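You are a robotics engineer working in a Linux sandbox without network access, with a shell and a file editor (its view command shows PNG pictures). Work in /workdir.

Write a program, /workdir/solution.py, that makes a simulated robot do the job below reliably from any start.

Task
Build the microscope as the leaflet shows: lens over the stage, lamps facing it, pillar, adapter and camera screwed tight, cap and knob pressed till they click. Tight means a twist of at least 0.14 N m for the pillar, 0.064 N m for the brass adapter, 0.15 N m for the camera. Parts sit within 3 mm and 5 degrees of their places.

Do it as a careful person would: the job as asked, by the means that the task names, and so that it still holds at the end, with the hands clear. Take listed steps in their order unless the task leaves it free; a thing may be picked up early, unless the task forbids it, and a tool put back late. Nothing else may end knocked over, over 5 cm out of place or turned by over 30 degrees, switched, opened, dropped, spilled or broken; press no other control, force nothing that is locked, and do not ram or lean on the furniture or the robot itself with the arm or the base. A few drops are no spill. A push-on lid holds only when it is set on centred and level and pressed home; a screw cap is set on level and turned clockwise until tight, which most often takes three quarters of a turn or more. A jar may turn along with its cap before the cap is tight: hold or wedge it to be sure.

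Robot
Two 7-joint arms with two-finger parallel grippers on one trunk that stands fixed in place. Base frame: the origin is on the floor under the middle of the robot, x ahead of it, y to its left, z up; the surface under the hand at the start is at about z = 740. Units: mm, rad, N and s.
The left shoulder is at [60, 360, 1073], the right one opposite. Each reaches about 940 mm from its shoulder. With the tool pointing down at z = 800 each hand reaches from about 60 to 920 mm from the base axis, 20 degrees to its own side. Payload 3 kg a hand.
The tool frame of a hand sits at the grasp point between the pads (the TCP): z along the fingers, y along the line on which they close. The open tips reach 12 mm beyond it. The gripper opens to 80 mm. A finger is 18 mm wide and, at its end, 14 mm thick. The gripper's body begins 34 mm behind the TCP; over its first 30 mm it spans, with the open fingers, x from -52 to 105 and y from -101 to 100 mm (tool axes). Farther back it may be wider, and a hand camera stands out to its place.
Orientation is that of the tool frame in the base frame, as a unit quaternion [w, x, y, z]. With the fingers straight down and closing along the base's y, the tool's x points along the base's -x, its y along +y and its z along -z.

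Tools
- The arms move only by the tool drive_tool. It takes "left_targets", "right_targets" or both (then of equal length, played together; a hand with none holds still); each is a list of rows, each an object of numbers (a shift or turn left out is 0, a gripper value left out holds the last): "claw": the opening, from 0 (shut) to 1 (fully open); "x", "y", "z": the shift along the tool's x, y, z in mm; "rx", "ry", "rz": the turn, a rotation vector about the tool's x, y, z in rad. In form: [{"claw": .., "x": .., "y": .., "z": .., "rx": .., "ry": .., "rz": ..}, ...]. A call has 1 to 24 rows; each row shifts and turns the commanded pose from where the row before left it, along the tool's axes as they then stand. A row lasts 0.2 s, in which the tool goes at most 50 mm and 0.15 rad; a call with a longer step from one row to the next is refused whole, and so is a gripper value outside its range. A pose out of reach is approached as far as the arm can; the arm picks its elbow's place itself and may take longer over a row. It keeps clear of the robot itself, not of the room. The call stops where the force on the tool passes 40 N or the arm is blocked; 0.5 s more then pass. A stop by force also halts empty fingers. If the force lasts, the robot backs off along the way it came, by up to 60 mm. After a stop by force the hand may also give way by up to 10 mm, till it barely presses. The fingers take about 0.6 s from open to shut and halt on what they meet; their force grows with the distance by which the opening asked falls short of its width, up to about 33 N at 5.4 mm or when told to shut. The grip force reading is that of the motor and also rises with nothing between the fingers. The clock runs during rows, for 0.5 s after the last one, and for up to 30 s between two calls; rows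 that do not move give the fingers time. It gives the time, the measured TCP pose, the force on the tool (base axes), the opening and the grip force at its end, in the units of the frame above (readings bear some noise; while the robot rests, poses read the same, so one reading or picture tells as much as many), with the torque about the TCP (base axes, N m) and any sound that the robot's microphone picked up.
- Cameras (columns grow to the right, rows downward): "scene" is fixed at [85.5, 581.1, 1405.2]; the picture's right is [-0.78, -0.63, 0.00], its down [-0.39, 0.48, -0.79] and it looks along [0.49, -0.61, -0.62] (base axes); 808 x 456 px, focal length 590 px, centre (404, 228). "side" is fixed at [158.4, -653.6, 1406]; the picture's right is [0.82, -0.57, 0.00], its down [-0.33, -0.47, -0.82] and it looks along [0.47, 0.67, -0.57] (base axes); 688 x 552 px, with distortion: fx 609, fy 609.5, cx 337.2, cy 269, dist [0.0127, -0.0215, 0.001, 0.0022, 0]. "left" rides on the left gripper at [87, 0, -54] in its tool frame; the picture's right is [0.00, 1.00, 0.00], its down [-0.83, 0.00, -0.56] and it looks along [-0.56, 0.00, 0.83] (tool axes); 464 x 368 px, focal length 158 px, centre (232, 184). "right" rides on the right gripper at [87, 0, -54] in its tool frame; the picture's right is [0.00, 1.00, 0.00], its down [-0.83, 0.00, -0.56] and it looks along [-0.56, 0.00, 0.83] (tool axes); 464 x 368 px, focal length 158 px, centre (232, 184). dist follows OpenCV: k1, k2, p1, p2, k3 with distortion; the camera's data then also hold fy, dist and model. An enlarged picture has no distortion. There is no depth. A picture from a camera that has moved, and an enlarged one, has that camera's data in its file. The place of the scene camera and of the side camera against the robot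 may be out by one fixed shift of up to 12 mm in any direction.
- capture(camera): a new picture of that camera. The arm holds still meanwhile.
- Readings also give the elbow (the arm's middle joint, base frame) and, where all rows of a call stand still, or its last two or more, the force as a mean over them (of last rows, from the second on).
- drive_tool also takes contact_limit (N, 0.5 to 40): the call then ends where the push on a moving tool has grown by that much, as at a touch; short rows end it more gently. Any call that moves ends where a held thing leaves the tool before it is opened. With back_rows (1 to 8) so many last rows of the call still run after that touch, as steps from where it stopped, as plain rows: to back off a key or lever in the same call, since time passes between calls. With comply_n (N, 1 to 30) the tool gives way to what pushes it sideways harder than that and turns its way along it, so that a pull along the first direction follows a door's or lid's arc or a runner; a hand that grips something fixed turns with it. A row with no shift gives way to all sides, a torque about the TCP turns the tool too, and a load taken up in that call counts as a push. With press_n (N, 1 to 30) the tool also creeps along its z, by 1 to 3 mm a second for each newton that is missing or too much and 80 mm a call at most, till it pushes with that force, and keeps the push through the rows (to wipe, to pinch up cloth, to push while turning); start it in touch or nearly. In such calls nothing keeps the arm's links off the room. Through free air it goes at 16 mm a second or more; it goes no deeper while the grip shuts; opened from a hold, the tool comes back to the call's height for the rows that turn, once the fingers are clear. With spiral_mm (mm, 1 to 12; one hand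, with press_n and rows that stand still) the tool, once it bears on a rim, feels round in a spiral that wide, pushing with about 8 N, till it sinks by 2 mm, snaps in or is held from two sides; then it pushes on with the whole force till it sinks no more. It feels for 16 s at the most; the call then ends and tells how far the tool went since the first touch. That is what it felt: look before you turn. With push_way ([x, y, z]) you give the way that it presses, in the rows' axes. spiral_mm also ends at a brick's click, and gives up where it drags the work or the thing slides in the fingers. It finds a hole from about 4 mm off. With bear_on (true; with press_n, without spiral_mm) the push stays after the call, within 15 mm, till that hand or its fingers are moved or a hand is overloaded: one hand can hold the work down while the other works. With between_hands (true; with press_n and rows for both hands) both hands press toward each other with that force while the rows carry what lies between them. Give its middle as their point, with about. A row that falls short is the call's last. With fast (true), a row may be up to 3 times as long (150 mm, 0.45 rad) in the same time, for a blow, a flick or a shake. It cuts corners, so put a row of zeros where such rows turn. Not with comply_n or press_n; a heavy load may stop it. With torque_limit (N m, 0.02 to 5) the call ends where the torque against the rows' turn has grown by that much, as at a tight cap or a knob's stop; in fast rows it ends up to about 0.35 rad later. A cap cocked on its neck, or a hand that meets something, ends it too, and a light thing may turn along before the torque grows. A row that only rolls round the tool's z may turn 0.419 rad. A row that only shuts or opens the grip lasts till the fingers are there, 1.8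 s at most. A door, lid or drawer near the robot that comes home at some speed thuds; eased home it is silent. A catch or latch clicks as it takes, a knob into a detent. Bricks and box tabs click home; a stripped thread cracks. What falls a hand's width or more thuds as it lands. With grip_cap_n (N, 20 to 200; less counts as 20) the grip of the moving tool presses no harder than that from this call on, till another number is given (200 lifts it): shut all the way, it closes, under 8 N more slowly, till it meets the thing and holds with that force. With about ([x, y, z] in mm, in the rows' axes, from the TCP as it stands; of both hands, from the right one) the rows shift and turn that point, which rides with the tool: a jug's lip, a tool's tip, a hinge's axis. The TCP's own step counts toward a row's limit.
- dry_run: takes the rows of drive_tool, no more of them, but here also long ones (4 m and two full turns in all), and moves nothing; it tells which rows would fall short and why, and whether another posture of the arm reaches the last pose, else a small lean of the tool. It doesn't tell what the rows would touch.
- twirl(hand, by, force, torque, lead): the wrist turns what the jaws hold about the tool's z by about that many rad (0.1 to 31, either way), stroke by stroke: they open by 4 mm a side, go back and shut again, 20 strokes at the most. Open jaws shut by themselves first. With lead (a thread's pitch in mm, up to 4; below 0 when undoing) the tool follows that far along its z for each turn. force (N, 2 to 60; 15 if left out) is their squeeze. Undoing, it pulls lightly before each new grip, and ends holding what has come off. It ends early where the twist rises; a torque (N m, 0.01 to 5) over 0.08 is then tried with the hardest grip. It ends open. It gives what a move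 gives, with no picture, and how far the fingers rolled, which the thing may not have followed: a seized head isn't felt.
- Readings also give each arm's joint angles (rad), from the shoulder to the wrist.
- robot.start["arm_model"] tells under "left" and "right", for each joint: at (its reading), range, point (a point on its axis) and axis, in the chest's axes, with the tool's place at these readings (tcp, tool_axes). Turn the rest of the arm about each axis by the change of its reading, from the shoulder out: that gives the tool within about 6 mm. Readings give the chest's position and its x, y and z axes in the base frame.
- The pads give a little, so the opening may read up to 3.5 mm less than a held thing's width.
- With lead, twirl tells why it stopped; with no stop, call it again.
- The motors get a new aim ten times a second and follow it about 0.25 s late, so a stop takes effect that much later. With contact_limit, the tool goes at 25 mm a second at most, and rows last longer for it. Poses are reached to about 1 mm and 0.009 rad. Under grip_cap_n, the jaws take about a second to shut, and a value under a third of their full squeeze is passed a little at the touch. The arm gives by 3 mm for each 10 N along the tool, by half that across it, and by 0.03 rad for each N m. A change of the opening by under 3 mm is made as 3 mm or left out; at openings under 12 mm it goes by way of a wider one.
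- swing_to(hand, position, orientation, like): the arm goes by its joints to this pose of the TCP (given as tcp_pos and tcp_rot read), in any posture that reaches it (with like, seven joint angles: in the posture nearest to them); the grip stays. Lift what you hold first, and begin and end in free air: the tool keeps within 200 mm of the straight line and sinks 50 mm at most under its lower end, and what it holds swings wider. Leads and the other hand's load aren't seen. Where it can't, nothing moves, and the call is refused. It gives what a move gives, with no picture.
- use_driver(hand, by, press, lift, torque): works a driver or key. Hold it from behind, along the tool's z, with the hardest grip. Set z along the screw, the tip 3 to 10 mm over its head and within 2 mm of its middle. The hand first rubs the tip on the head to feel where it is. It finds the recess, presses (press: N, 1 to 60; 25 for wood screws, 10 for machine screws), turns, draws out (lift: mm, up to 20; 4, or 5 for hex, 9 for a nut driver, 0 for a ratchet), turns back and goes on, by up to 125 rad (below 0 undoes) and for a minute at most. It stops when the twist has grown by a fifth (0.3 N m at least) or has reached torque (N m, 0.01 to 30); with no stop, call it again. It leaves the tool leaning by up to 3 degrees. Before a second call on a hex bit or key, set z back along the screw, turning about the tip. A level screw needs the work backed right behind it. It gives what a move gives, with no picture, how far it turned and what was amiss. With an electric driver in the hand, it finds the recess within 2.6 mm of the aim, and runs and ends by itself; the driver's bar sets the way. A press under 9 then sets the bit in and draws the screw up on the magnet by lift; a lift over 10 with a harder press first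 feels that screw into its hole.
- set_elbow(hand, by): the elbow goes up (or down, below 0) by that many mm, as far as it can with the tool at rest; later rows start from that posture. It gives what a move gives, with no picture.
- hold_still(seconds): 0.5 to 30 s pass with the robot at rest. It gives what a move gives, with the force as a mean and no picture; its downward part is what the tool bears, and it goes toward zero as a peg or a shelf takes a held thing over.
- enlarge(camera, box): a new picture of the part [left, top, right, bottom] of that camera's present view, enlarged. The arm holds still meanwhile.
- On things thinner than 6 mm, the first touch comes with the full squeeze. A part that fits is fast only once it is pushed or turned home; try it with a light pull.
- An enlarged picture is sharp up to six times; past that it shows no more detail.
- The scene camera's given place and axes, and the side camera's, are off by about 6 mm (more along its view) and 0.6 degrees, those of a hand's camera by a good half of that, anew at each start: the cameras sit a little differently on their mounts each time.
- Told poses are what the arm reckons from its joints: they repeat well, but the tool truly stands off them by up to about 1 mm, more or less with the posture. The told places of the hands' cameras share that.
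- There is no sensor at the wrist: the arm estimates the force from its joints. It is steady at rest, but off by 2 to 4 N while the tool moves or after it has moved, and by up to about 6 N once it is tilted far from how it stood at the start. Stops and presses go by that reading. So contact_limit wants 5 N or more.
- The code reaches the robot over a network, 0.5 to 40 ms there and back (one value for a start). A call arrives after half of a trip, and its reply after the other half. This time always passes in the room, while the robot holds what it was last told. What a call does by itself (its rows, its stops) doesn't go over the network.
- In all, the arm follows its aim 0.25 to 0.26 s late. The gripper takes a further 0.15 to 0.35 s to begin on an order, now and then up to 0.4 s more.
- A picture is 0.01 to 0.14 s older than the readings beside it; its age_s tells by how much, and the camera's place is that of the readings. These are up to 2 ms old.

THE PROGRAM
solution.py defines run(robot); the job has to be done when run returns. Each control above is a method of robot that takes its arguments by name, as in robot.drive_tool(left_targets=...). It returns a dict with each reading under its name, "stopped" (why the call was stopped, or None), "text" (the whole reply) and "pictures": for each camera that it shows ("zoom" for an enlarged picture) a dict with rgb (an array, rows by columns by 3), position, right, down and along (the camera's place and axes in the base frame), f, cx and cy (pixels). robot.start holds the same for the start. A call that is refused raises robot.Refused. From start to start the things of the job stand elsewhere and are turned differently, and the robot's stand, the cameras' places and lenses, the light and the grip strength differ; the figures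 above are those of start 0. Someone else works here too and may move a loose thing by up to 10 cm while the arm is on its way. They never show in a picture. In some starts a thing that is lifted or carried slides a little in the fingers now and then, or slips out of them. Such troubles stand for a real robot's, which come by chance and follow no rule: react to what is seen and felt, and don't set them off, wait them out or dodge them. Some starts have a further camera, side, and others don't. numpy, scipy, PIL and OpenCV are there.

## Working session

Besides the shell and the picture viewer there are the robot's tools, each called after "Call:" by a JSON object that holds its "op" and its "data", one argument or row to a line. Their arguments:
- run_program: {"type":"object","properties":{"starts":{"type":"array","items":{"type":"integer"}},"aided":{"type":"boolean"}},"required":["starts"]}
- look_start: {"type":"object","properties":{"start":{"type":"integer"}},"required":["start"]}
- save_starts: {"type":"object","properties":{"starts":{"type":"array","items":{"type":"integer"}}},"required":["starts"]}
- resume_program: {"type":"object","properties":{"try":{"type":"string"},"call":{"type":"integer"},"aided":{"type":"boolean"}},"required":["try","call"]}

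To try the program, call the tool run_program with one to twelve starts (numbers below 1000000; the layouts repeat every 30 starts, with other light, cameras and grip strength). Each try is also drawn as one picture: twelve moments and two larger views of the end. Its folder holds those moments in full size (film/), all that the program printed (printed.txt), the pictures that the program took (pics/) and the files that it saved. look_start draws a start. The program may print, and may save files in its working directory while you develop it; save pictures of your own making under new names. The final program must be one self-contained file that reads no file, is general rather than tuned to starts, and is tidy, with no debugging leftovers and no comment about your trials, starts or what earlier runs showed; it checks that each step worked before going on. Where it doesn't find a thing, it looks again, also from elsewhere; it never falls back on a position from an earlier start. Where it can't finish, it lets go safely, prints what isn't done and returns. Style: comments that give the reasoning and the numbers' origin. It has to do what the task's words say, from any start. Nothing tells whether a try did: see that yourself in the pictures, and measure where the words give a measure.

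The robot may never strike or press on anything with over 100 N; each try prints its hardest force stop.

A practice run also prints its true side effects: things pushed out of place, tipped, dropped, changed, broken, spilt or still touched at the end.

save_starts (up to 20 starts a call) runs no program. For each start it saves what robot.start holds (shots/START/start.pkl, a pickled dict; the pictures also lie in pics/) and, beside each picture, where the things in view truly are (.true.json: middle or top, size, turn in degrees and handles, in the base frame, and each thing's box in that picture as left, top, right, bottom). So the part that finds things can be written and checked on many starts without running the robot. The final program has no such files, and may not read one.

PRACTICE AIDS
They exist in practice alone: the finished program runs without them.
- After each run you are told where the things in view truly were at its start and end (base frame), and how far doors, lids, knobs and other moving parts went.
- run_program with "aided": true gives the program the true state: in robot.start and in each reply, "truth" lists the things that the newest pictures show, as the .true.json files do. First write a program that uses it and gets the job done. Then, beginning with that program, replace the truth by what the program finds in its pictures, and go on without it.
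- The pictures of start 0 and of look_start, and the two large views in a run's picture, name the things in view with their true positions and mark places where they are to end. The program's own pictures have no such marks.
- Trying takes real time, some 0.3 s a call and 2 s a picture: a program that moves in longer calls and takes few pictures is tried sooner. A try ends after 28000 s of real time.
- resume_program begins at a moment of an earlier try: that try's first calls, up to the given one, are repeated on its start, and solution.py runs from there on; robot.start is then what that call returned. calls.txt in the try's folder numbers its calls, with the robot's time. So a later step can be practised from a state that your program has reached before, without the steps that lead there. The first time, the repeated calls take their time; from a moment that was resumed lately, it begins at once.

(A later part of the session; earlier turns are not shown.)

```bash
cd /workdir && cat src/d_vision.py src/e_arm.py
```

```text
# ----------------------------------------------------------------------------
# Pictures
# ----------------------------------------------------------------------------

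# The materials as Gaussians in log(red / green), log(blue / green) and log(brightness against the white foot):
# colour, mean, spread. Glossy black and bare metal mirror the blue board, and the board has deep shadows.
MATERIALS = [
    (BOARD, (-0.56, 0.40, -0.38), (0.05, 0.035, 0.22)), (MAT, (-0.48, -0.16, -0.65), (0.06, 0.045, 0.3)),
    (BOARD, (-0.53, 0.40, -0.95), (0.08, 0.055, 0.3)),
    (BLACK, (-0.04, 0.06, -1.50), (0.06, 0.06, 0.33)), (BLACK, (-0.20, 0.15, -1.70), (0.12, 0.12, 0.28)),
    (LIGHT, (-0.01, 0.02, -0.25), (0.045, 0.05, 0.3)), (LIGHT, (-0.20, 0.16, -0.35), (0.11, 0.1, 0.22)),
    (BLUE, (-0.70, 0.73, -0.55), (0.22, 0.11, 0.35)), (BLUE, (-0.42, 0.55, -0.45), (0.08, 0.08, 0.3)),
    (RED, (1.05, -0.05, -0.40), (0.25, 0.12, 0.45)), (RED, (0.60, 0.12, -0.90), (0.25, 0.13, 0.4)),
    (GOLD, (0.12, -1.08, -0.60), (0.2, 0.25, 0.6))]


def camera_pose(picture):
    axes = np.column_stack([picture["right"], picture["down"], picture["along"]])
    return pose(picture["position"], Rotation.from_matrix(axes).as_matrix())


class View:
    """A hand camera's picture, with the arms as they stood when it was taken."""

    def __init__(self, picture, hand):
        self.hand, self.told, self.rgb = hand, camera_pose(picture), picture["rgb"]
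        self.f, self.centre = picture["f"], np.array([picture["cx"], picture["cy"]]) - 0.5
        self.size = np.array(self.rgb.shape[1::-1])
        self.arms = hand.body() + hand.other.body()
        self.smooth = cv2.GaussianBlur(self.rgb.astype(np.float32), (0, 0), 0.9)
        self.layers = {}

    @property
    def pose(self):
        return self.told @ self.hand.mount

    @property
    def eye(self):
        return self.pose[:3, 3]

    def project(self, points):
        """Pixels and depths."""
        local = apply(inverse(self.pose), points)
        depth = np.maximum(local[..., 2:], 1.0)
        return self.centre + self.f * local[..., :2] / depth, depth[..., 0]

    def inside(self, pixels, border=0):
        return ((pixels > border) & (pixels < self.size - 1 - border)).all(-1)

    def chances(self):
        """For every second pixel, the chance of each colour. The board and the mat serve as grey cards."""
        logs = np.log(self.smooth[::2, ::2] + 3.5)
        hues = np.dstack([logs[..., 0] - logs[..., 1], logs[..., 2] - logs[..., 1], logs.max(2)])
        cards = [hues - np.float32(mean) for _, mean, _ in MATERIALS[:2]]
        cards = np.vstack([card[np.hypot(card[..., 0], card[..., 1]) < 0.15] for card in cards])
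        if len(cards) > 0.05 * hues[..., 0].size:
            self.hand.cast = np.median(cards, axis=0)
        likelihoods = np.zeros((MIXED, *hues.shape[:2]), np.float32)
        for colour, mean, spread in MATERIALS:
            offs = (hues - np.float32(self.hand.cast + mean)) / np.float32(spread)
            likelihoods[colour] += np.exp(-0.5 * np.einsum("ijk,ijk->ij", offs, offs)) / np.prod(spread)
        chances = likelihoods / (likelihoods.sum(0) + 1.0)  # 1 stands for all the colours that are none of these
        chances[[BLACK, LIGHT]] += 0.15 * chances[[LIGHT, BLACK]]  # glare makes black light, and shade white dark
        return chances

    def _layer(self, thing):
        """The thing's distance and colour along the ray of every fourth pixel; kept while it stays in place."""
        if thing not in self.layers or not np.array_equal(self.layers[thing][0], thing.pose):
            grid = np.dstack(np.meshgrid(*[np.arange(0, n, 4) for n in self.size]))
            back = inverse(thing.pose)
            rays = unit(np.dstack([(grid - self.centre) / self.f, np.ones(grid.shape[:2])]))
            rays, eye = rays @ (back @ self.pose)[:3, :3].T, apply(back, self.eye)
            near = np.linalg.norm(np.cross(rays, thing.model.middle - eye), axis=2) < thing.model.radius
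            entries = thing.model.entries(eye + HOUSING * rays[near], 2000 * rays[near])
            distance, colour = np.full(near.shape, np.inf, np.float32), np.full(near.shape, MIXED)
            distance[near] = HOUSING + 2000 * entries.min(0)
            colour[near] = np.array([solid.colour for solid in thing.model.solids])[entries.argmin(0)]
            self.layers[thing] = thing.pose.copy(), distance, colour
        return self.layers[thing][1:]

    def gains(self, scenery):
        """For every second pixel: how much better each colour explains it than the scenery does (a log ratio),
        and how far the scenery is. Where an arm is in the way, that distance is 0."""
        def grown(mask, by):
            mask = cv2.resize(mask.astype(np.uint8), self.chances.shape[:0:-1], interpolation=cv2.INTER_NEAREST)
            return cv2.dilate(mask, np.ones((by, by), np.uint8))

        arms = np.min([self._layer(thing)[0] for thing in self.arms], axis=0)
        distance, explained = np.full(arms.shape, np.inf, np.float32), 0.25
        if scenery:
            distances, colours = map(np.array, zip(*map(self._layer, scenery)))
            distance, colours = distances.min(0), np.take_along_axis(colours, distances.argmin(0)[None], 0)[0]
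            rivals = [*self.chances, np.maximum(self.chances[LIGHT], 0.2)]
            explained = np.max([grown(colours == colour, 3) * rival for colour, rival in enumerate(rivals)], axis=0)
        distance = cv2.resize(distance, self.chances.shape[:0:-1], interpolation=cv2.INTER_NEAREST)
        distance[grown(arms < 140, 7) > 0] = 0  # the own fingers, blurred and only roughly modelled
        distance[grown(np.isfinite(arms) & (arms >= 140), 1) > 0] = 0
        return np.log((self.chances + 0.05) / (explained + 0.05)).astype(np.float32), distance

    def edges_near(self, thing, scenery, reach):
        """For the thing's edges in sight, the picture's edges within reach (mm) of them.

        Gives the points; for each the direction in which a shift shows, the gap in mm
        along it, and how clear the edge is (0 to 1); and which points are outline.
        """
        step = max(1.5, thing.model.radius / 25)
        points, tangents, shows, outline = thing.model.edges(apply(inverse(thing.pose), self.eye), step)
        points, tangents = apply(thing.pose, points), tangents @ thing.pose[:3, :3].T
        pixels, depth = self.project(points)
        shows &= self.inside(pixels, 4)
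        shows[shows] = ~hidden(points[shows], self.eye, [t for t in scenery + self.arms if t is not thing])
        points, pixels, scale = points[shows], pixels[shows], self.f / depth[shows]
        if not len(points):
            return points, points, scale, scale, outline[shows]
        along = unit(self.project(points + 0.1 * tangents[shows])[0] - pixels)
        across = along[:, ::-1] * [-1, 1]
        half = int(np.clip(math.ceil(reach * np.median(scale)), 2, 40))
        offsets = np.arange(-half - 2, half + 3)
        grid = (pixels[:, None, None] + np.arange(-2, 3)[:, None, None] * along[:, None, None]
                + offsets[:, None] * across[:, None, None]).astype(np.float32).reshape(len(points), -1, 2)
        profile = cv2.remap(self.smooth, grid, None, cv2.INTER_LINEAR, borderMode=cv2.BORDER_REPLICATE)
        profile = profile.reshape(len(points), 5, -1, 3).mean(1)
        slope = np.linalg.norm(profile[:, 2:] - profile[:, :-2], axis=2) / 2
        before, here, after = slope[:, :-2], slope[:, 1:-1], slope[:, 2:]
        # Grain grows with the brightness, so an edge is judged against that.
        level = here / (1.2 + 0.02 * profile[:, 2:-2].mean(2))
        merit = (here >= before) * (here >= after) * np.sqrt(np.minimum(level, 6))
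        merit *= np.exp(-(offsets[2:-2] / half) ** 2)
        pick = np.arange(len(points)), merit.argmax(1)
        a, b, c = before[pick], here[pick], after[pick]
        found = pick[1] - half + np.clip(0.5 * (a - c) / np.minimum(a - 2 * b + c, -1e-6), -0.5, 0.5)
        clarity = np.clip((level[pick] - 0.6) / 1.4, 0, 1) * (merit[pick] > 0)
        ways = np.column_stack([across, -(across * (pixels - self.centre)).sum(1) / self.f]) @ self.pose[:3, :3].T
        return points, ways, found / scale, clarity, outline[shows]


POSTURE_ERROR = 0.5   # by how much an arm's told pose differs from posture to posture
EDGE_ERROR = 0.14     # of a thing's place in one picture; its samples are not independent
FINE = (1.8, 1.2, 0.9, 0.7)  # how far edges are sought in the last rounds of a fit


def likely_changes(spread):
    return np.diag(spread) if np.ndim(spread) == 1 else spread


def fit_edges(thing, views, scenery, spread=(3, 3, 3, 0.15, 0.15, 0.15), reaches=(2.5, *FINE), calibrate=False):
    """Move the thing till its edges meet those in the views (Gauss-Newton with robust weights).

    The spread (three shifts, three turns) tells how far it is likely to be off; as a matrix, its columns are the
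    likely changes. Each view may be shifted by its arm's error. With calibrate, the mounts of the cameras are found
    as well. Gives the share of the edges that were met, and their number in a view.
    """
    hands = sorted({view.hand for view in views}, key=lambda hand: hand.side) if calibrate else []
    changes = likely_changes(spread)
    sigmas = np.r_[np.ones(6), [POSTURE_ERROR] * 3 * len(views), np.repeat((4, 0.01) * len(hands), 3)]
    state, first = np.zeros(len(sigmas)), thing.pose
    mounts = [hand.mount for hand in hands]
    for reach in reaches:
        rows, gaps, clarities = [], [], []
        for i, view in enumerate(views):
            shift, told = slice(6 + 3 * i, 9 + 3 * i), view.told
            view.told = shifted(told, state[shift])
            points, ways, gap, clarity, _ = view.edges_near(thing, scenery, reach)
            row = np.zeros((len(points), len(state)))
            row[:, :6], row[:, shift] = np.hstack([ways, np.cross(points - thing.middle, ways)]) @ changes, -ways
            if calibrate:
                column = len(state) - 6 * (len(hands) - hands.index(view.hand))
                levers = np.cross(points - view.eye, ways)
                row[:, column:column + 6] = -np.hstack([ways @ view.pose[:3, :3], levers @ view.pose[:3, :3]])
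            view.told = told
            rows.append(row)
            gaps.append(gap)
            clarities.append(clarity)
        weights = np.concatenate([clarity / max(len(clarity), 60) for clarity in clarities]) / EDGE_ERROR ** 2
        rows, gaps = np.vstack(rows), np.concatenate(gaps)
        step = np.zeros(len(state))
        for width in (1.0, 0.6, 0.45, 0.45):
            trust = weights / (1 + ((rows @ step - gaps) / (width * reach)) ** 2) ** 2
            step = np.linalg.solve(rows.T @ (rows * trust[:, None]) + np.diag(sigmas ** -2.0),
                                   rows.T @ (trust * gaps) - state / sigmas ** 2)
        state += step
        thing.pose = thing.model.changed(first, changes @ state[:6])
        for hand, mount, change in zip(hands, mounts, state[6 + 3 * len(views):].reshape(-1, 6)):
            hand.mount = mount @ pose(change[:3], turn(change[3:]))
    met = np.concatenate(clarities) * np.exp(-((rows @ step - gaps) / (0.8 * reaches[-1])) ** 2)
    return float(met.sum() / max(len(met), 20)), len(met) / len(views)


class Evidence:
    """What a set of views says about where a thing may be, given the rest of the scenery."""

    def __init__(self, views, scenery):
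        self.maps = {view: view.gains(scenery) for view in views}

    def _sample(self, view, points):
        """The points' pixels in the view's maps, whether they are in sight, and the ways to the eye."""
        pixels, depth = view.project(points)
        seen = view.inside(pixels, 1) & (depth > 1)
        column, row = np.moveaxis(np.where(seen[..., None], pixels / 2 + 0.5, 0).astype(int), -1, 0)
        rays = view.eye - points
        length = np.sqrt(np.einsum("...i,...i", rays, rays))
        return row, column, seen & (self.maps[view][1][row, column] > length - 12), rays / length[..., None]

    def at_points(self, points):
        """Each colour's mean gain over the views that see a point."""
        total, count = np.zeros((MIXED, *points.shape[:-1]), np.float32), np.full(points.shape[:-1], 0.7, np.float32)
        for view, (gains, _) in self.maps.items():
            row, column, seen, _ = self._sample(view, points)
            total += gains[:, row, column] * seen
            count += seen
        return total / count

    def judge(self, model, near):
        """A function that gives poses near the given one their merit: the mean gain over the model's outline
        and over the views that show it, scaled so that a full match on a plain ground is about 1."""
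        points, normals, areas, colours = model.samples
        shares = {view: self._sample(view, apply(near, points))[2].mean() for view in self.maps}
        views = {view: areas * ~model.hides(points + 0.5 * normals, apply(inverse(near), view.eye))
                 for view, share in shares.items() if share > 0.4 * max(shares.values())}
        full = 0.75 * areas.sum() * (0.3 + len(views))  # the mean outline is a quarter of the surface; the most gain is 3

        def merit(poses):
            rotations = poses[:, :3, :3].transpose(0, 2, 1)
            placed, facing, total = points @ rotations + poses[:, None, :3, 3], normals @ rotations, np.zeros(len(poses))
            for view, open_areas in views.items():
                row, column, seen, rays = self._sample(view, placed)
                gains = self.maps[view][0][colours, row, column]
                shown = open_areas * seen * np.maximum(np.einsum("...i,...i", facing, rays), 0)
                total += (shown * np.minimum(gains, 1.6 * gains)).sum(1)  # a wrong colour tells more than a right one
            return total / full

        return merit

    def merit(self, model, at):
        return float(self.judge(model, at)(at[None])[0])


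def climb(score, start, middle, spread, random, rounds=6, crowd=90):
    """The best pose near the start and its score (cross-entropy method). Spread: three shifts and three turns."""
    pivot = apply(start, middle)
    mean, spread, best = np.zeros(6), np.array(spread, float), (-math.inf, start)
    for _ in range(rounds):
        changes = mean + spread * np.vstack([np.zeros(6), random.normal(size=(crowd, 6))])
        poses = np.tile(np.eye(4), (len(changes), 1, 1))
        poses[:, :3, :3] = Rotation.from_rotvec(changes[:, 3:]).as_matrix() @ start[:3, :3]
        poses[:, :3, 3] = pivot + changes[:, :3] - poses[:, :3, :3] @ middle
        scores = score(poses)
        elite = np.argsort(-scores)[:crowd // 8]
        mean, spread = changes[elite].mean(0), 0.3 * spread + 0.7 * changes[elite].std(0)
        best = max(best, (scores[elite[0]], poses[elite[0]]), key=lambda entry: entry[0])
    return best


def sweep(evidence, model, attitudes, box, floor, step, count):
    """Try the model in each attitude all over a box (low and high x, y), resting on the floor, a function
    of points. Gives the poses that do best, no two alike."""
    points, _, areas, colours = model.samples
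    border = math.ceil(model.radius / step) + 1
    xs, ys = (np.arange(low - border * step, high + (border + 1) * step, step) for low, high in zip(*box))
    ground = np.dstack(np.meshgrid(xs, ys, indexing="ij"))
    ground = np.dstack([ground, floor(ground)])
    lifts = [np.append(a[:2] @ -model.middle, -(model.shell @ a[2]).min()) for a in attitudes]
    cells = [np.round((points @ a.T + lift) / step).astype(int) for a, lift in zip(attitudes, lifts)]
    levels = np.arange(max(cell[:, 2].max() for cell in cells) + 1) * step
    volume = evidence.at_points((ground + levels[:, None, None, None] * Z).astype(np.float32))
    nx, ny = len(xs) - 2 * border, len(ys) - 2 * border
    scores = np.zeros((len(attitudes), nx, ny), np.float32)
    for layer, cell in zip(scores, cells):
        for (i, j, k), area, colour in zip(cell + [border, border, 0], areas.tolist(), colours):
            layer += area * volume[colour, k, i:i + nx, j:j + ny]
    found = []
    for _ in range(count):
        a, i, j = np.unravel_index(scores.argmax(), scores.shape)
        found.append(pose(ground[i + border, j + border] + lifts[a], attitudes[a]))
        alike = [model.twist(attitudes[a], other) < 0.6 for other in attitudes]
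        around = np.s_[max(i - border, 0):i + border, max(j - border, 0):j + border]
        scores[(alike, *around)] = -np.inf
        scores[(slice(None), *around)] *= 0.94  # so that other places get their turn, too
    return found
# ----------------------------------------------------------------------------
# Arm kinematics, for many postures at once, from the robot's own arm model.
# ----------------------------------------------------------------------------

REST_POSTURE = np.array([0.15, 0.25, 0.1, 1.95, 0.0, 1.0, 0.0])  # elbow up, as the robot stands at the start
EASE = np.array([0.5, 0.3, 1.0, 0.1, 0.3, 0.3, 0.0])  # how much each joint is wanted near that posture
JOINT_MARGIN = 0.1  # kept from the joints' ends, where the robot starts to fall short of its rows
STRETCHED = 0.65    # elbow angle under which the arm is nearly straight and stops following


class Arm:
    def __init__(self, model, chest, sign):
        self.sign = sign  # the arms are mirror images: 1 for the left, -1 for the right
        self.at, self.limits = np.array(model["at"]), np.array(model["range"])
        self.points = apply(chest, model["point"])
        self.axes = unit(model["axis"]) @ chest[:3, :3].T
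        self.tool = chest @ pose(model["tcp"], Rotation.from_matrix(np.transpose(model["tool_axes"])).as_matrix())
        self.cross = np.array([np.cross(np.eye(3), axis) for axis in self.axes])
        self.low, self.high = self.limits[:, 0] + JOINT_MARGIN, self.limits[:, 1] - JOINT_MARGIN
        self.low[3] = STRETCHED

    def forward(self, q):
        """For rows of joint angles: the tool's poses, and each joint's point and axis."""
        rotation, shift = np.tile(np.eye(3), (len(q), 1, 1)), np.zeros((len(q), 3))
        points, axes = np.zeros((2, len(q), 7, 3))
        for i, k in enumerate(self.cross):
            points[:, i], axes[:, i] = rotation @ self.points[i] + shift, rotation @ self.axes[i]
            a = (q[:, i] - self.at[i])[:, None, None]
            rotation = rotation @ (np.eye(3) + np.sin(a) * k + (1 - np.cos(a)) * (k @ k))
            shift = points[:, i] - rotation @ self.points[i]
        tools = np.tile(np.eye(4), (len(q), 1, 1))
        tools[:, :3, :3], tools[:, :3, 3] = rotation @ self.tool[:3, :3], rotation @ self.tool[:3, 3] + shift
        return tools, points, axes

    def _step(self, q, goals, pull):
        """One least-squares step toward the goals (in metres and rad), and the error before it."""
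        tools, points, axes = self.forward(q)
        jacobian = np.concatenate([np.cross(axes, tools[:, None, :3, 3] - points) / 400, axes], 2)
        error = np.hstack([(goals[:, :3, 3] - tools[:, :3, 3]) / 400,
                           turn_vector(goals[:, :3, :3] @ tools[:, :3, :3].transpose(0, 2, 1))])
        wanted = error - np.einsum("nij,ni->nj", jacobian, pull)
        gram = jacobian.transpose(0, 2, 1) @ jacobian + 1e-3 * np.eye(6)
        step = pull + (jacobian @ np.linalg.solve(gram, wanted[..., None]))[..., 0]
        return step / np.maximum(1, np.abs(step).max(1, keepdims=True) / 0.5), np.linalg.norm(error, axis=1)

    def solve(self, goals):
        """For each goal a list of postures that reach it, the most relaxed first."""
        if not len(goals):
            return []
        rolls = (0.0, 1.3, -1.3)  # of the forearm: tools that point sideways need it turned
        goals = np.repeat(np.asarray(goals), len(rolls), 0)
        q = np.tile(REST_POSTURE, (len(goals), 1))
        q[:, 4] = np.tile(rolls, len(goals) // len(rolls))
        tools, _, axes = self.forward(q)
        swung = np.cross(tools[:, :3, 0], goals[:, :3, 0]) + np.cross(tools[:, :3, 1], goals[:, :3, 1])
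        kept = (tools[:, :3, :2] * goals[:, :3, :2]).sum((1, 2))
        q[:, 6] += np.arctan2((swung * axes[:, 6]).sum(1), kept)
        for i in range(26):
            pull = (REST_POSTURE - q) * EASE * (0.25 if i < 20 else 0)
            step, error = self._step(q, goals, pull)
            q += step
            q[:, :6] = np.clip(q[:, :6], self.low[:6], self.high[:6])
        q[:, 6] = (q[:, 6] - self.low[6]) % (2 * math.pi) + self.low[6]
        good = (error < 2e-3) & (q[:, 6] < self.high[6])
        out = []
        for rows, fits in zip(q.reshape(-1, len(rolls), 7), good.reshape(-1, len(rolls))):
            rows = sorted(rows[fits], key=self.strain)
            out.append([r for i, r in enumerate(rows) if all(np.abs(r - o).max() > 0.2 for o in rows[:i])])
        return out

    def strain(self, q):
        """Grows with the distance from the rest posture and toward the joints' ends."""
        room = np.minimum(q - self.low, self.high - q)
        return float(0.1 * (EASE * (q - REST_POSTURE) ** 2).sum() + (np.maximum(0.35 - room, 0) / 0.35).sum())

    def follow(self, q, goals):
        """The postures in which the robot passes the poses by rows (it moves its joints least), or None."""
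        out = []
        for goal in goals:
            for _ in range(12):
                step, error = self._step(q[None], goal[None], np.zeros((1, 7)))
                if error[0] < 1e-3:
                    break
                q = np.clip(q + step[0], self.low - JOINT_MARGIN / 2, self.high + JOINT_MARGIN / 2)
            else:
                return None
            out.append(q)
        return np.array(out)

    def links(self, q):
        """Balls that cover the arm from the middle of the upper arm to the wrist: centres for each row, and radii.
        The forearm holds the wrist from the robot's inner side, where it stands out by 130 mm."""
        _, points, axes = self.forward(q)
        shoulder, elbow, wrist, flange = points[:, 0], points[:, 3], points[:, 4], points[:, 6]
        centres = ([shoulder + s * (elbow - shoulder) for s in (0.5, 0.75)]
                   + [elbow + s * (wrist - elbow) for s in (0, 0.2, 0.4, 0.6, 0.8, 1)] + [flange]
                   + [elbow + s * (wrist - elbow) - out * self.sign * axes[:, 5]
                      for s, out in ((0.6, 50), (0.8, 70), (1, 78))])
        return np.stack(centres, 1), np.array([80, 80, 85, 80, 80, 80, 80, 85, 65, 50, 48, 62.0])
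```

```bash
cd /workdir && cat src/f_hand.py src/g_look.py
```

```text
# ----------------------------------------------------------------------------
# Moving the arms. The robot keeps clear of itself only, so each move is checked
# here against all that is known to stand in the room.
# ----------------------------------------------------------------------------

FREE_AIR = 25.0  # room kept around a swinging hand, whose path is known only roughly
HORIZON = 60.0   # room beyond this is not told apart
ROW_SHIFT, ROW_TURN, ROWS = 40.0, 0.14, 24  # just under what drive_tool takes
PARKING = {"left": (400, 500, 1150), "right": (400, -500, 1150)}  # out of the other hand's way and view
# The robot's platform with its mast and the two arms' bases.
TRUNK = Model([Box((-200, 190), (-520, 520), (0, 745), BLACK), Cylinder(90, 740, 1800, BLACK, frame=pose((-50, 0, 0)))]
              + [Cylinder(190, 740, 1000, LIGHT, frame=pose((60, y, 0))) for y in (360, -360)])


class Trouble(Exception):
    """Something went wrong that a new look and a new try may mend."""


class Bump(Trouble):
    """The robot ended a move because the force on the tool passed its limit."""


class Rig:
    """The robot, its newest readings, and the things in the room."""

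    def __init__(self, robot):
        self.robot, self.reading = robot, dict(robot.start)
        self.random = np.random.default_rng(0)
        self.clicks = 0
        self.things = [Thing("trunk", TRUNK, np.eye(4))]
        self.hands = left, right = Hand(self, "left"), Hand(self, "right")
        left.other, right.other = right, left

    def call(self, control, **arguments):
        try:
            reply = getattr(self.robot, control)(**arguments)
        except self.robot.Refused as reason:
            raise Trouble(f"{control} was refused: {reason}") from None
        self.reading.update(reply)
        self.clicks += bool(re.search(r"heard:.*(snap|click)", reply["text"]))
        for hand in self.hands:
            if hand.held:
                hand.held.pose = hand.pose @ hand.hold
        return reply

    def rest(self, seconds=0.6):
        """The arms settle within about a second of a move's last row."""
        self.call("hold_still", seconds=seconds)

    def known(self, but=()):
        return [thing for thing in self.things if thing.pose is not None and not thing.astray and thing not in but]


def room_left(points, wanted, tools, things):
    """For each tool pose, the least gap between the things and points that ride with the tool."""
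    tools = np.asarray(tools)
    middle = (points.min(0) + points.max(0)) / 2
    reach = np.linalg.norm(points - middle, axis=1).max() + HORIZON
    middles = tools[:, :3, :3] @ middle + tools[:, :3, 3]
    room = np.full(len(tools), HORIZON)
    for thing in things:
        near = (thing.distance(middles, 0) < reach) & (room > -10)
        if near.any():
            placed = points @ tools[near, :3, :3].transpose(0, 2, 1) + tools[near, None, :3, 3]
            room[near] = np.minimum(room[near], (thing.distance(placed, HORIZON) - wanted).min(1))
    return room


class Hand:
    """One arm with its gripper, its camera, and what it holds."""

    def __init__(self, rig, side):
        self.rig, self.side, self.sign, self.other = rig, side, 1 if side == "left" else -1, None
        chest = pose(rig.reading["chest position"], np.transpose(rig.reading["chest axes"]))
        self.arm = Arm(rig.reading["arm_model"][side], chest, self.sign)
        self.aim = self.pose              # the commanded pose, from which rows start
        self.wide = rig.reading["pictures"][side]                # the camera's data, not enlarged
        self.lens = inverse(self.pose) @ camera_pose(self.wide)  # its told pose in the tool frame
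        self.mount = np.eye(4)            # its true pose in the told one
        self.cast = np.array([0, 0, 5.1])  # its colour cast and exposure, as MATERIALS counts them
        self.held = self.hold = None      # the thing in the fingers, and its pose in the tool frame
        self.dock = None                  # where and how it was taken
        self.mishaps = []                 # tool poses at which taking a thing has failed

    def read(self, name):
        return np.array(self.rig.reading[f"{self.side}_{name}"], float)

    @property
    def pose(self):
        return pose(self.read("tcp_pos"), Rotation.from_quat(np.roll(self.read("tcp_rot"), -1)).as_matrix())

    @property
    def posture(self):
        return self.read("joint angles")

    @property
    def width(self):
        return float(self.read("width"))

    # ---- Room

    def body(self, tool=None, posture=None, opening=None):
        """The hand and the arm as things, as they stand or as they would."""
        _, (points,), (axes,) = self.arm.forward((self.posture if posture is None else posture)[None])
        shoulder, elbow, wrist, flange = points[[0, 3, 4, 6]]
        links = [Cylinder(2 * radius, -0.7 * radius, np.linalg.norm(b - a) + 0.7 * radius, LIGHT,
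                          frame=pose(a, shortest_turn(Z, b - a)))
                 for a, b, radius in ((shoulder, elbow, 80), (elbow, wrist, 80), (wrist, flange, 60),
                                      (wrist, wrist - 90 * self.sign * axes[5], 58))]
        shape = hand_shape(round(self.width if opening is None else opening))[0]
        return [Thing("hand", shape, self.pose if tool is None else tool), Thing("arm", Model(links), np.eye(4))]

    def obstacles(self):
        return self.rig.known(but=[self.held]) + self.other.body()

    def room(self, tools, things, opening=None, load=None):
        """The room left at each pose for the hand, and for a load given as (model, pose in the tool frame)."""
        _, points, wanted = hand_shape(round(self.width if opening is None else opening))
        room = room_left(points, wanted, tools, things)
        if load:
            room = np.minimum(room, room_left(apply(load[1], load[0].shell), 0.0, tools, things))
        return room

    def arm_room(self, postures, things):
        centres, radii = self.arm.links(np.asarray(postures))
        return np.min([(thing.distance(centres, 150) - radii).min(1) for thing in things], axis=0)

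    @property
    def load(self):
        return (self.held.model, self.hold) if self.held else None

    def way_out(self, tool, posture, way, things, opening=None, load=None):
        """The straight path from a pose into free air as (poses, postures), or None if it gets tighter on the way."""
        distances = np.r_[0:20:4, 20:330:12]
        path = np.array([shifted(tool, unit(way) * d) for d in distances])
        room = self.room(path, things, opening, load)
        free = np.flatnonzero(room >= FREE_AIR + 3)
        if not len(free) or room[:free[0] + 1].min() < min(room[0] - 0.7, 1.5):
            return None
        path = path[:free[0] + 1]
        postures = self.arm.follow(posture, path)
        if postures is None:
            return None
        arm_room = self.arm_room(postures, things)
        return (path, postures) if arm_room.min() > min(arm_room[0] - 3, 0) else None

    # ---- Moves

    def _order(self, control, aim, **arguments):
        """Send a move and keep track of where the robot aims. Raises on the stops that nobody asked for."""
        reply = self.rig.call(control, **arguments)
        stop = reply["stopped"] or ""
        self.aim = self.pose if stop else aim
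        if self.held and ("left the tool" in stop or self.width < 0.5 * self.dock.grip.width):
            raise self.lose()
        if "passed its limit" in stop or "blocked" in stop:
            raise Bump(f"the {self.side} hand ran into something")
        if "leant on" in reply["text"]:
            raise Trouble(f"the {self.side} arm touched something")
        gap, twist = pose_gap(self.pose, self.aim)
        if "out of reach" in reply["text"] and (gap > 4 or twist > 0.05) or gap > 20:
            self.aim = self.pose
            raise Trouble(f"the {self.side} hand fell {gap:.0f} mm short of its aim")
        return stop

    def lose(self):
        part, self.held = self.held, None
        part.astray = True
        return Trouble(f"the {part.name} slipped out of the {self.side} hand")

    def drive(self, rows, aim, **options):
        return self._order("drive_tool", aim, **{f"{self.side}_targets": rows}, **options)

    def follow(self, path, **options):
        """Pass through poses that lie a row apart. Gives the reason if a limit ended the move."""
        for first in range(0, len(path), ROWS):
            poses = [self.aim, *path[first:first + ROWS]]
            steps = [inverse(a) @ b for a, b in zip(poses, poses[1:])]
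            rows = [dict(zip(("x", "y", "z", "rx", "ry", "rz"), np.r_[s[:3, 3], turn_vector(s[:3, :3])].round(5).tolist()))
                    for s in steps]
            stop = self.drive(rows, poses[-1], **options)
            if stop:
                return stop
        return ""

    def move(self, goal, step=ROW_SHIFT, linger=0, **options):
        """Go straight to a pose, and stay there for some rows."""
        start = self.aim
        shift, spin = goal[:3, 3] - start[:3, 3], turn_vector(start[:3, :3].T @ goal[:3, :3])
        count = max(1, math.ceil(np.linalg.norm(shift) / step), math.ceil(np.linalg.norm(spin) / ROW_TURN))

        def between(share):
            return pose(start[:3, 3] + share * shift, start[:3, :3] @ turn(share * spin))

        stop = self.follow([between(min(1, (i + 1) / count)) for i in range(count + linger)], **options)
        if "row's line" in stop:  # after a touch the robot aims at the nearest point of its way
            self.aim = between((self.aim[:3, 3] - start[:3, 3]) @ shift / max(shift @ shift, 1e-6))
        return stop

    def grip(self, *openings):
        """Pass through openings. A knock of the fingers only halts them, and they would go on with the next move."""
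        rows = [{"claw": min(1.0, opening / FULL_OPENING)} for opening in openings]
        for _ in range(2):
            with contextlib.suppress(Bump):
                return self.drive(rows, self.aim)
            rows = rows[-1:]
        self.drive([{"claw": min(1.0, (self.width + 8) / FULL_OPENING)}], self.aim)
        raise Trouble(f"the {self.side} hand's fingers are blocked")

    def shut_on(self, width):
        """Shut in the least steps that the gripper makes, so that the first finger to touch doesn't knock the part."""
        self.grip(*[width + step for step in (6, 3, 0, -3) if width + step < self.width - 2], 0)

    def release(self, opening):
        """What is left of the arm's spring kicks the part, so it is kept caged between the pads for a moment."""
        width, self.held = self.width, None
        self.grip(width - 3, width, width + 3)
        self.rig.rest()
        self.grip(max(opening, width + 6))

    def swing(self, tool, posture):
        quaternion = np.roll(Rotation.from_matrix(tool[:3, :3]).as_quat(), 1)
        self._order("swing_to", tool, hand=self.side, position=tool[:3, 3].tolist(), orientation=quaternion.tolist(),
                    like=posture.tolist())

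    def back_off(self, first=Z):
        """Leave a tight place in a straight line, the given way if that is clear."""
        things, back = self.obstacles(), -self.aim[:3, 2]
        for way in (first, Z, back, Z + back, Z - X, -X, Z + Y, Z - Y, Y, -Y):
            found = np.linalg.norm(way) > 0.1 and self.way_out(self.aim, self.posture, way, things, load=self.load)
            if found:
                if len(found[0]) > 1:
                    self.move(found[0][-1], step=25)
                return
        self.move(shifted(self.aim, unit(first) * 60), step=10, contact_limit=10)

    def _leg(self, a, b, things, slack):
        """The way between two postures with all joints in step, as (poses, postures, room); None if it isn't clear."""
        postures = np.linspace(a, b, 3 + int(np.abs(b - a).max() / 0.05))
        tools = self.arm.forward(postures)[0]
        if self.arm_room(postures, things).min() < slack[1]:
            return None
        room = self.room(tools, things, load=self.load)
        return (tools, postures, room) if room.min() >= slack[0] else None

    def _route(self, goal):
        """Clear legs to a posture, by A* over raised copies of both ends and random postures near them."""
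        things, ends = self.obstacles(), np.array([self.posture, goal])
        tools = self.arm.forward(ends)[0]
        slack = (min(FREE_AIR - 5, self.room(tools, things, load=self.load).min() - 2),
                 min(10, self.arm_room(ends, things).min() - 5))
        stops = list(ends) + [self.parked()[1]]
        for tool, posture in zip(tools, ends):
            for way in (Z, Z - X):
                raised = self.arm.follow(posture, [shifted(tool, way * d) for d in (50, 110, 190)])
                stops += [] if raised is None else list(raised)
        for extra in (0, 40):
            blend = self.rig.random.uniform(size=(extra, 1))
            noise = self.rig.random.normal(size=(extra, 7)) * 0.35 - 0.25 * np.eye(7)[1]
            stops += list(np.clip(blend * ends[0] + (1 - blend) * ends[1] + noise, self.arm.low, self.arm.high))
            queue, reached = [(0.0, 0.0, 0, 0)], {}
            while queue and 1 not in reached:
                _, cost, stop, before = heapq.heappop(queue)
                leg = stop not in reached and (stop == 0 or self._leg(stops[before], stops[stop], things, slack))
                if leg:
                    reached[stop] = reached[before] + [leg] if stop else []
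                    for i, posture in enumerate(stops):
                        so_far = cost + np.linalg.norm(posture - stops[stop]) + 0.2
                        heapq.heappush(queue, (so_far + np.linalg.norm(goal - posture), so_far, i, stop))
            if 1 in reached:
                return reached[1]
        raise Trouble(f"no clear way for the {self.side} arm")

    def travel(self, tool, posture):
        """Go through free air to a pose, in swings so short that a straight path would be clear as well."""
        self.back_off()
        swings = []
        for tools, postures, room in self._route(posture):
            places, first = tools[:, :3, 3], 0
            while first < len(places) - 1:
                last = len(places) - 1
                while last > first + 1:
                    chord = np.linspace(places[first], places[last], last - first + 1)
                    bulge = np.linalg.norm(places[first:last + 1] - chord, axis=1)
                    if (bulge < 0.7 * room[first:last + 1]).all():
                        break
                    last -= 1
                swings.append((tools[last], postures[last]))
                first = last
        for stop in swings[:-1] + [(tool, posture)]:
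            self.swing(*stop)

    @functools.lru_cache(maxsize=None)
    def parked(self):
        tool = pose(PARKING[self.side], tool_axes(0))
        return tool, self.arm.solve([tool])[0][0]

    def park(self):
        if pose_gap(self.pose, self.parked()[0])[0] > 20:
            self.travel(*self.parked())
# ----------------------------------------------------------------------------
# Looking. Only the hand cameras are used: they get close, and what is measured
# with a hand's own camera shares that arm's errors, which then cancel.
# ----------------------------------------------------------------------------

LOOK_DISTANCES = (165, 210, 270, 340, 420)
SHARPEST_ZOOM = 6


def snap(hand, points, border):
    """A picture from where the hand stands, enlarged to the points and a border (mm) around them."""
    wide = hand.wide
    local = apply(inverse(hand.pose @ hand.lens @ hand.mount), points)
    depth = np.maximum(local[:, 2:], 20.0)
    pixels, pad = wide["f"] * local[:, :2] / depth + [wide["cx"], wide["cy"]], wide["f"] * border / depth
    size = np.array(wide["rgb"].shape[1::-1], float)
    low, high = np.clip((pixels - pad).min(0), 0, size), np.clip((pixels + pad).max(0), 0, size)
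    span = size * max(((high - low) / size).max(), 1 / SHARPEST_ZOOM)
    corner = np.clip((low + high - span) / 2, 0, size - span)
    reply = hand.rig.call("enlarge", camera=hand.side, box=[round(v) for v in np.r_[corner, corner + span]])
    return View(reply["pictures"]["zoom"], hand)


def aimed(hand, target, yaw, tilt, distance):
    """The tool pose from which the camera looks straight at the target."""
    axes = tool_axes(yaw, tilt)
    return pose(target - axes @ apply(hand.lens, Z * distance), axes)


def take_stand(hand, tools, costs, subject=None):
    """Go to the cheapest of the poses that is in free air and in reach, counting what it hides of the subject.
    Gives whether there was one."""
    things = hand.obstacles()
    order = np.argsort(costs)
    best = (math.inf, None, None)
    for batch in np.array_split(order, math.ceil(len(order) / 12)):
        if costs[batch[0]] > best[0]:
            break
        batch = batch[hand.room(tools[batch], things, load=hand.load) >= FREE_AIR + 3]
        for i, postures in zip(batch, hand.arm.solve(tools[batch])):
            for posture in postures[:1]:
                cost = costs[i] + hand.arm.strain(posture) + 0.15 * np.abs(posture - hand.posture).max()
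                if subject:
                    cost += 4 * hidden_share(subject, apply(tools[i], EYE), things)
                if cost < best[0] and hand.arm_room([posture], things)[0] > 15:
                    best = (cost, tools[i], posture)
    if best[1] is None:
        return False
    hand.travel(*best[1:])
    hand.rig.rest()
    return True


def hidden_share(subject, eye, things):
    points, normals, areas, _ = subject.model.samples
    points, normals = apply(subject.pose, points), normals @ subject.pose[:3, :3].T
    weights = areas * np.maximum((normals * unit(eye - points)).sum(1), 0)
    return weights @ hidden(points, eye, [thing for thing in things if thing is not subject]) / weights.sum()


def look_from(hand, target, yaw, tilt, distance):
    """Stand for a look at a point, as near as can be to the given direction and distance."""
    options = np.array(list(itertools.product((0, -0.2, 0.2, -0.4, 0.4, -0.7, 0.7), (0, -0.15, 0.15, -0.3),
                                              (0, 30, 60, 100, 150))))
    tools = np.array([aimed(hand, target, *(option + [yaw, tilt, distance])) for option in options])
    return take_stand(hand, tools, np.abs(options) @ [4, 8, 0.015])


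def close_up(hand, thing, earlier=(), border=18.0):
    """A near picture of a thing, from another side than the earlier views."""
    middle = thing.middle
    options = np.array(list(itertools.product(np.arange(-180, 180, 15) * DEG, (0, 0.3, -0.25), LOOK_DISTANCES)))
    options = options[options[:, 2] > 1.9 * thing.model.radius]
    tools = np.array([aimed(hand, middle, *option) for option in options])
    costs = options[:, 2] / 120 + 0.8 * np.abs(options[:, 1] - 0.1)
    for view in earlier:
        costs += 2.5 * np.maximum(np.cos(options[:, 0] - heading(middle - view.pose[:3, 3])), 0)
    if not take_stand(hand, tools, costs, thing):
        raise Trouble(f"the {hand.side} hand has no place to look at the {thing.name} from")
    return snap(hand, apply(thing.pose, thing.model.shell), border)
```

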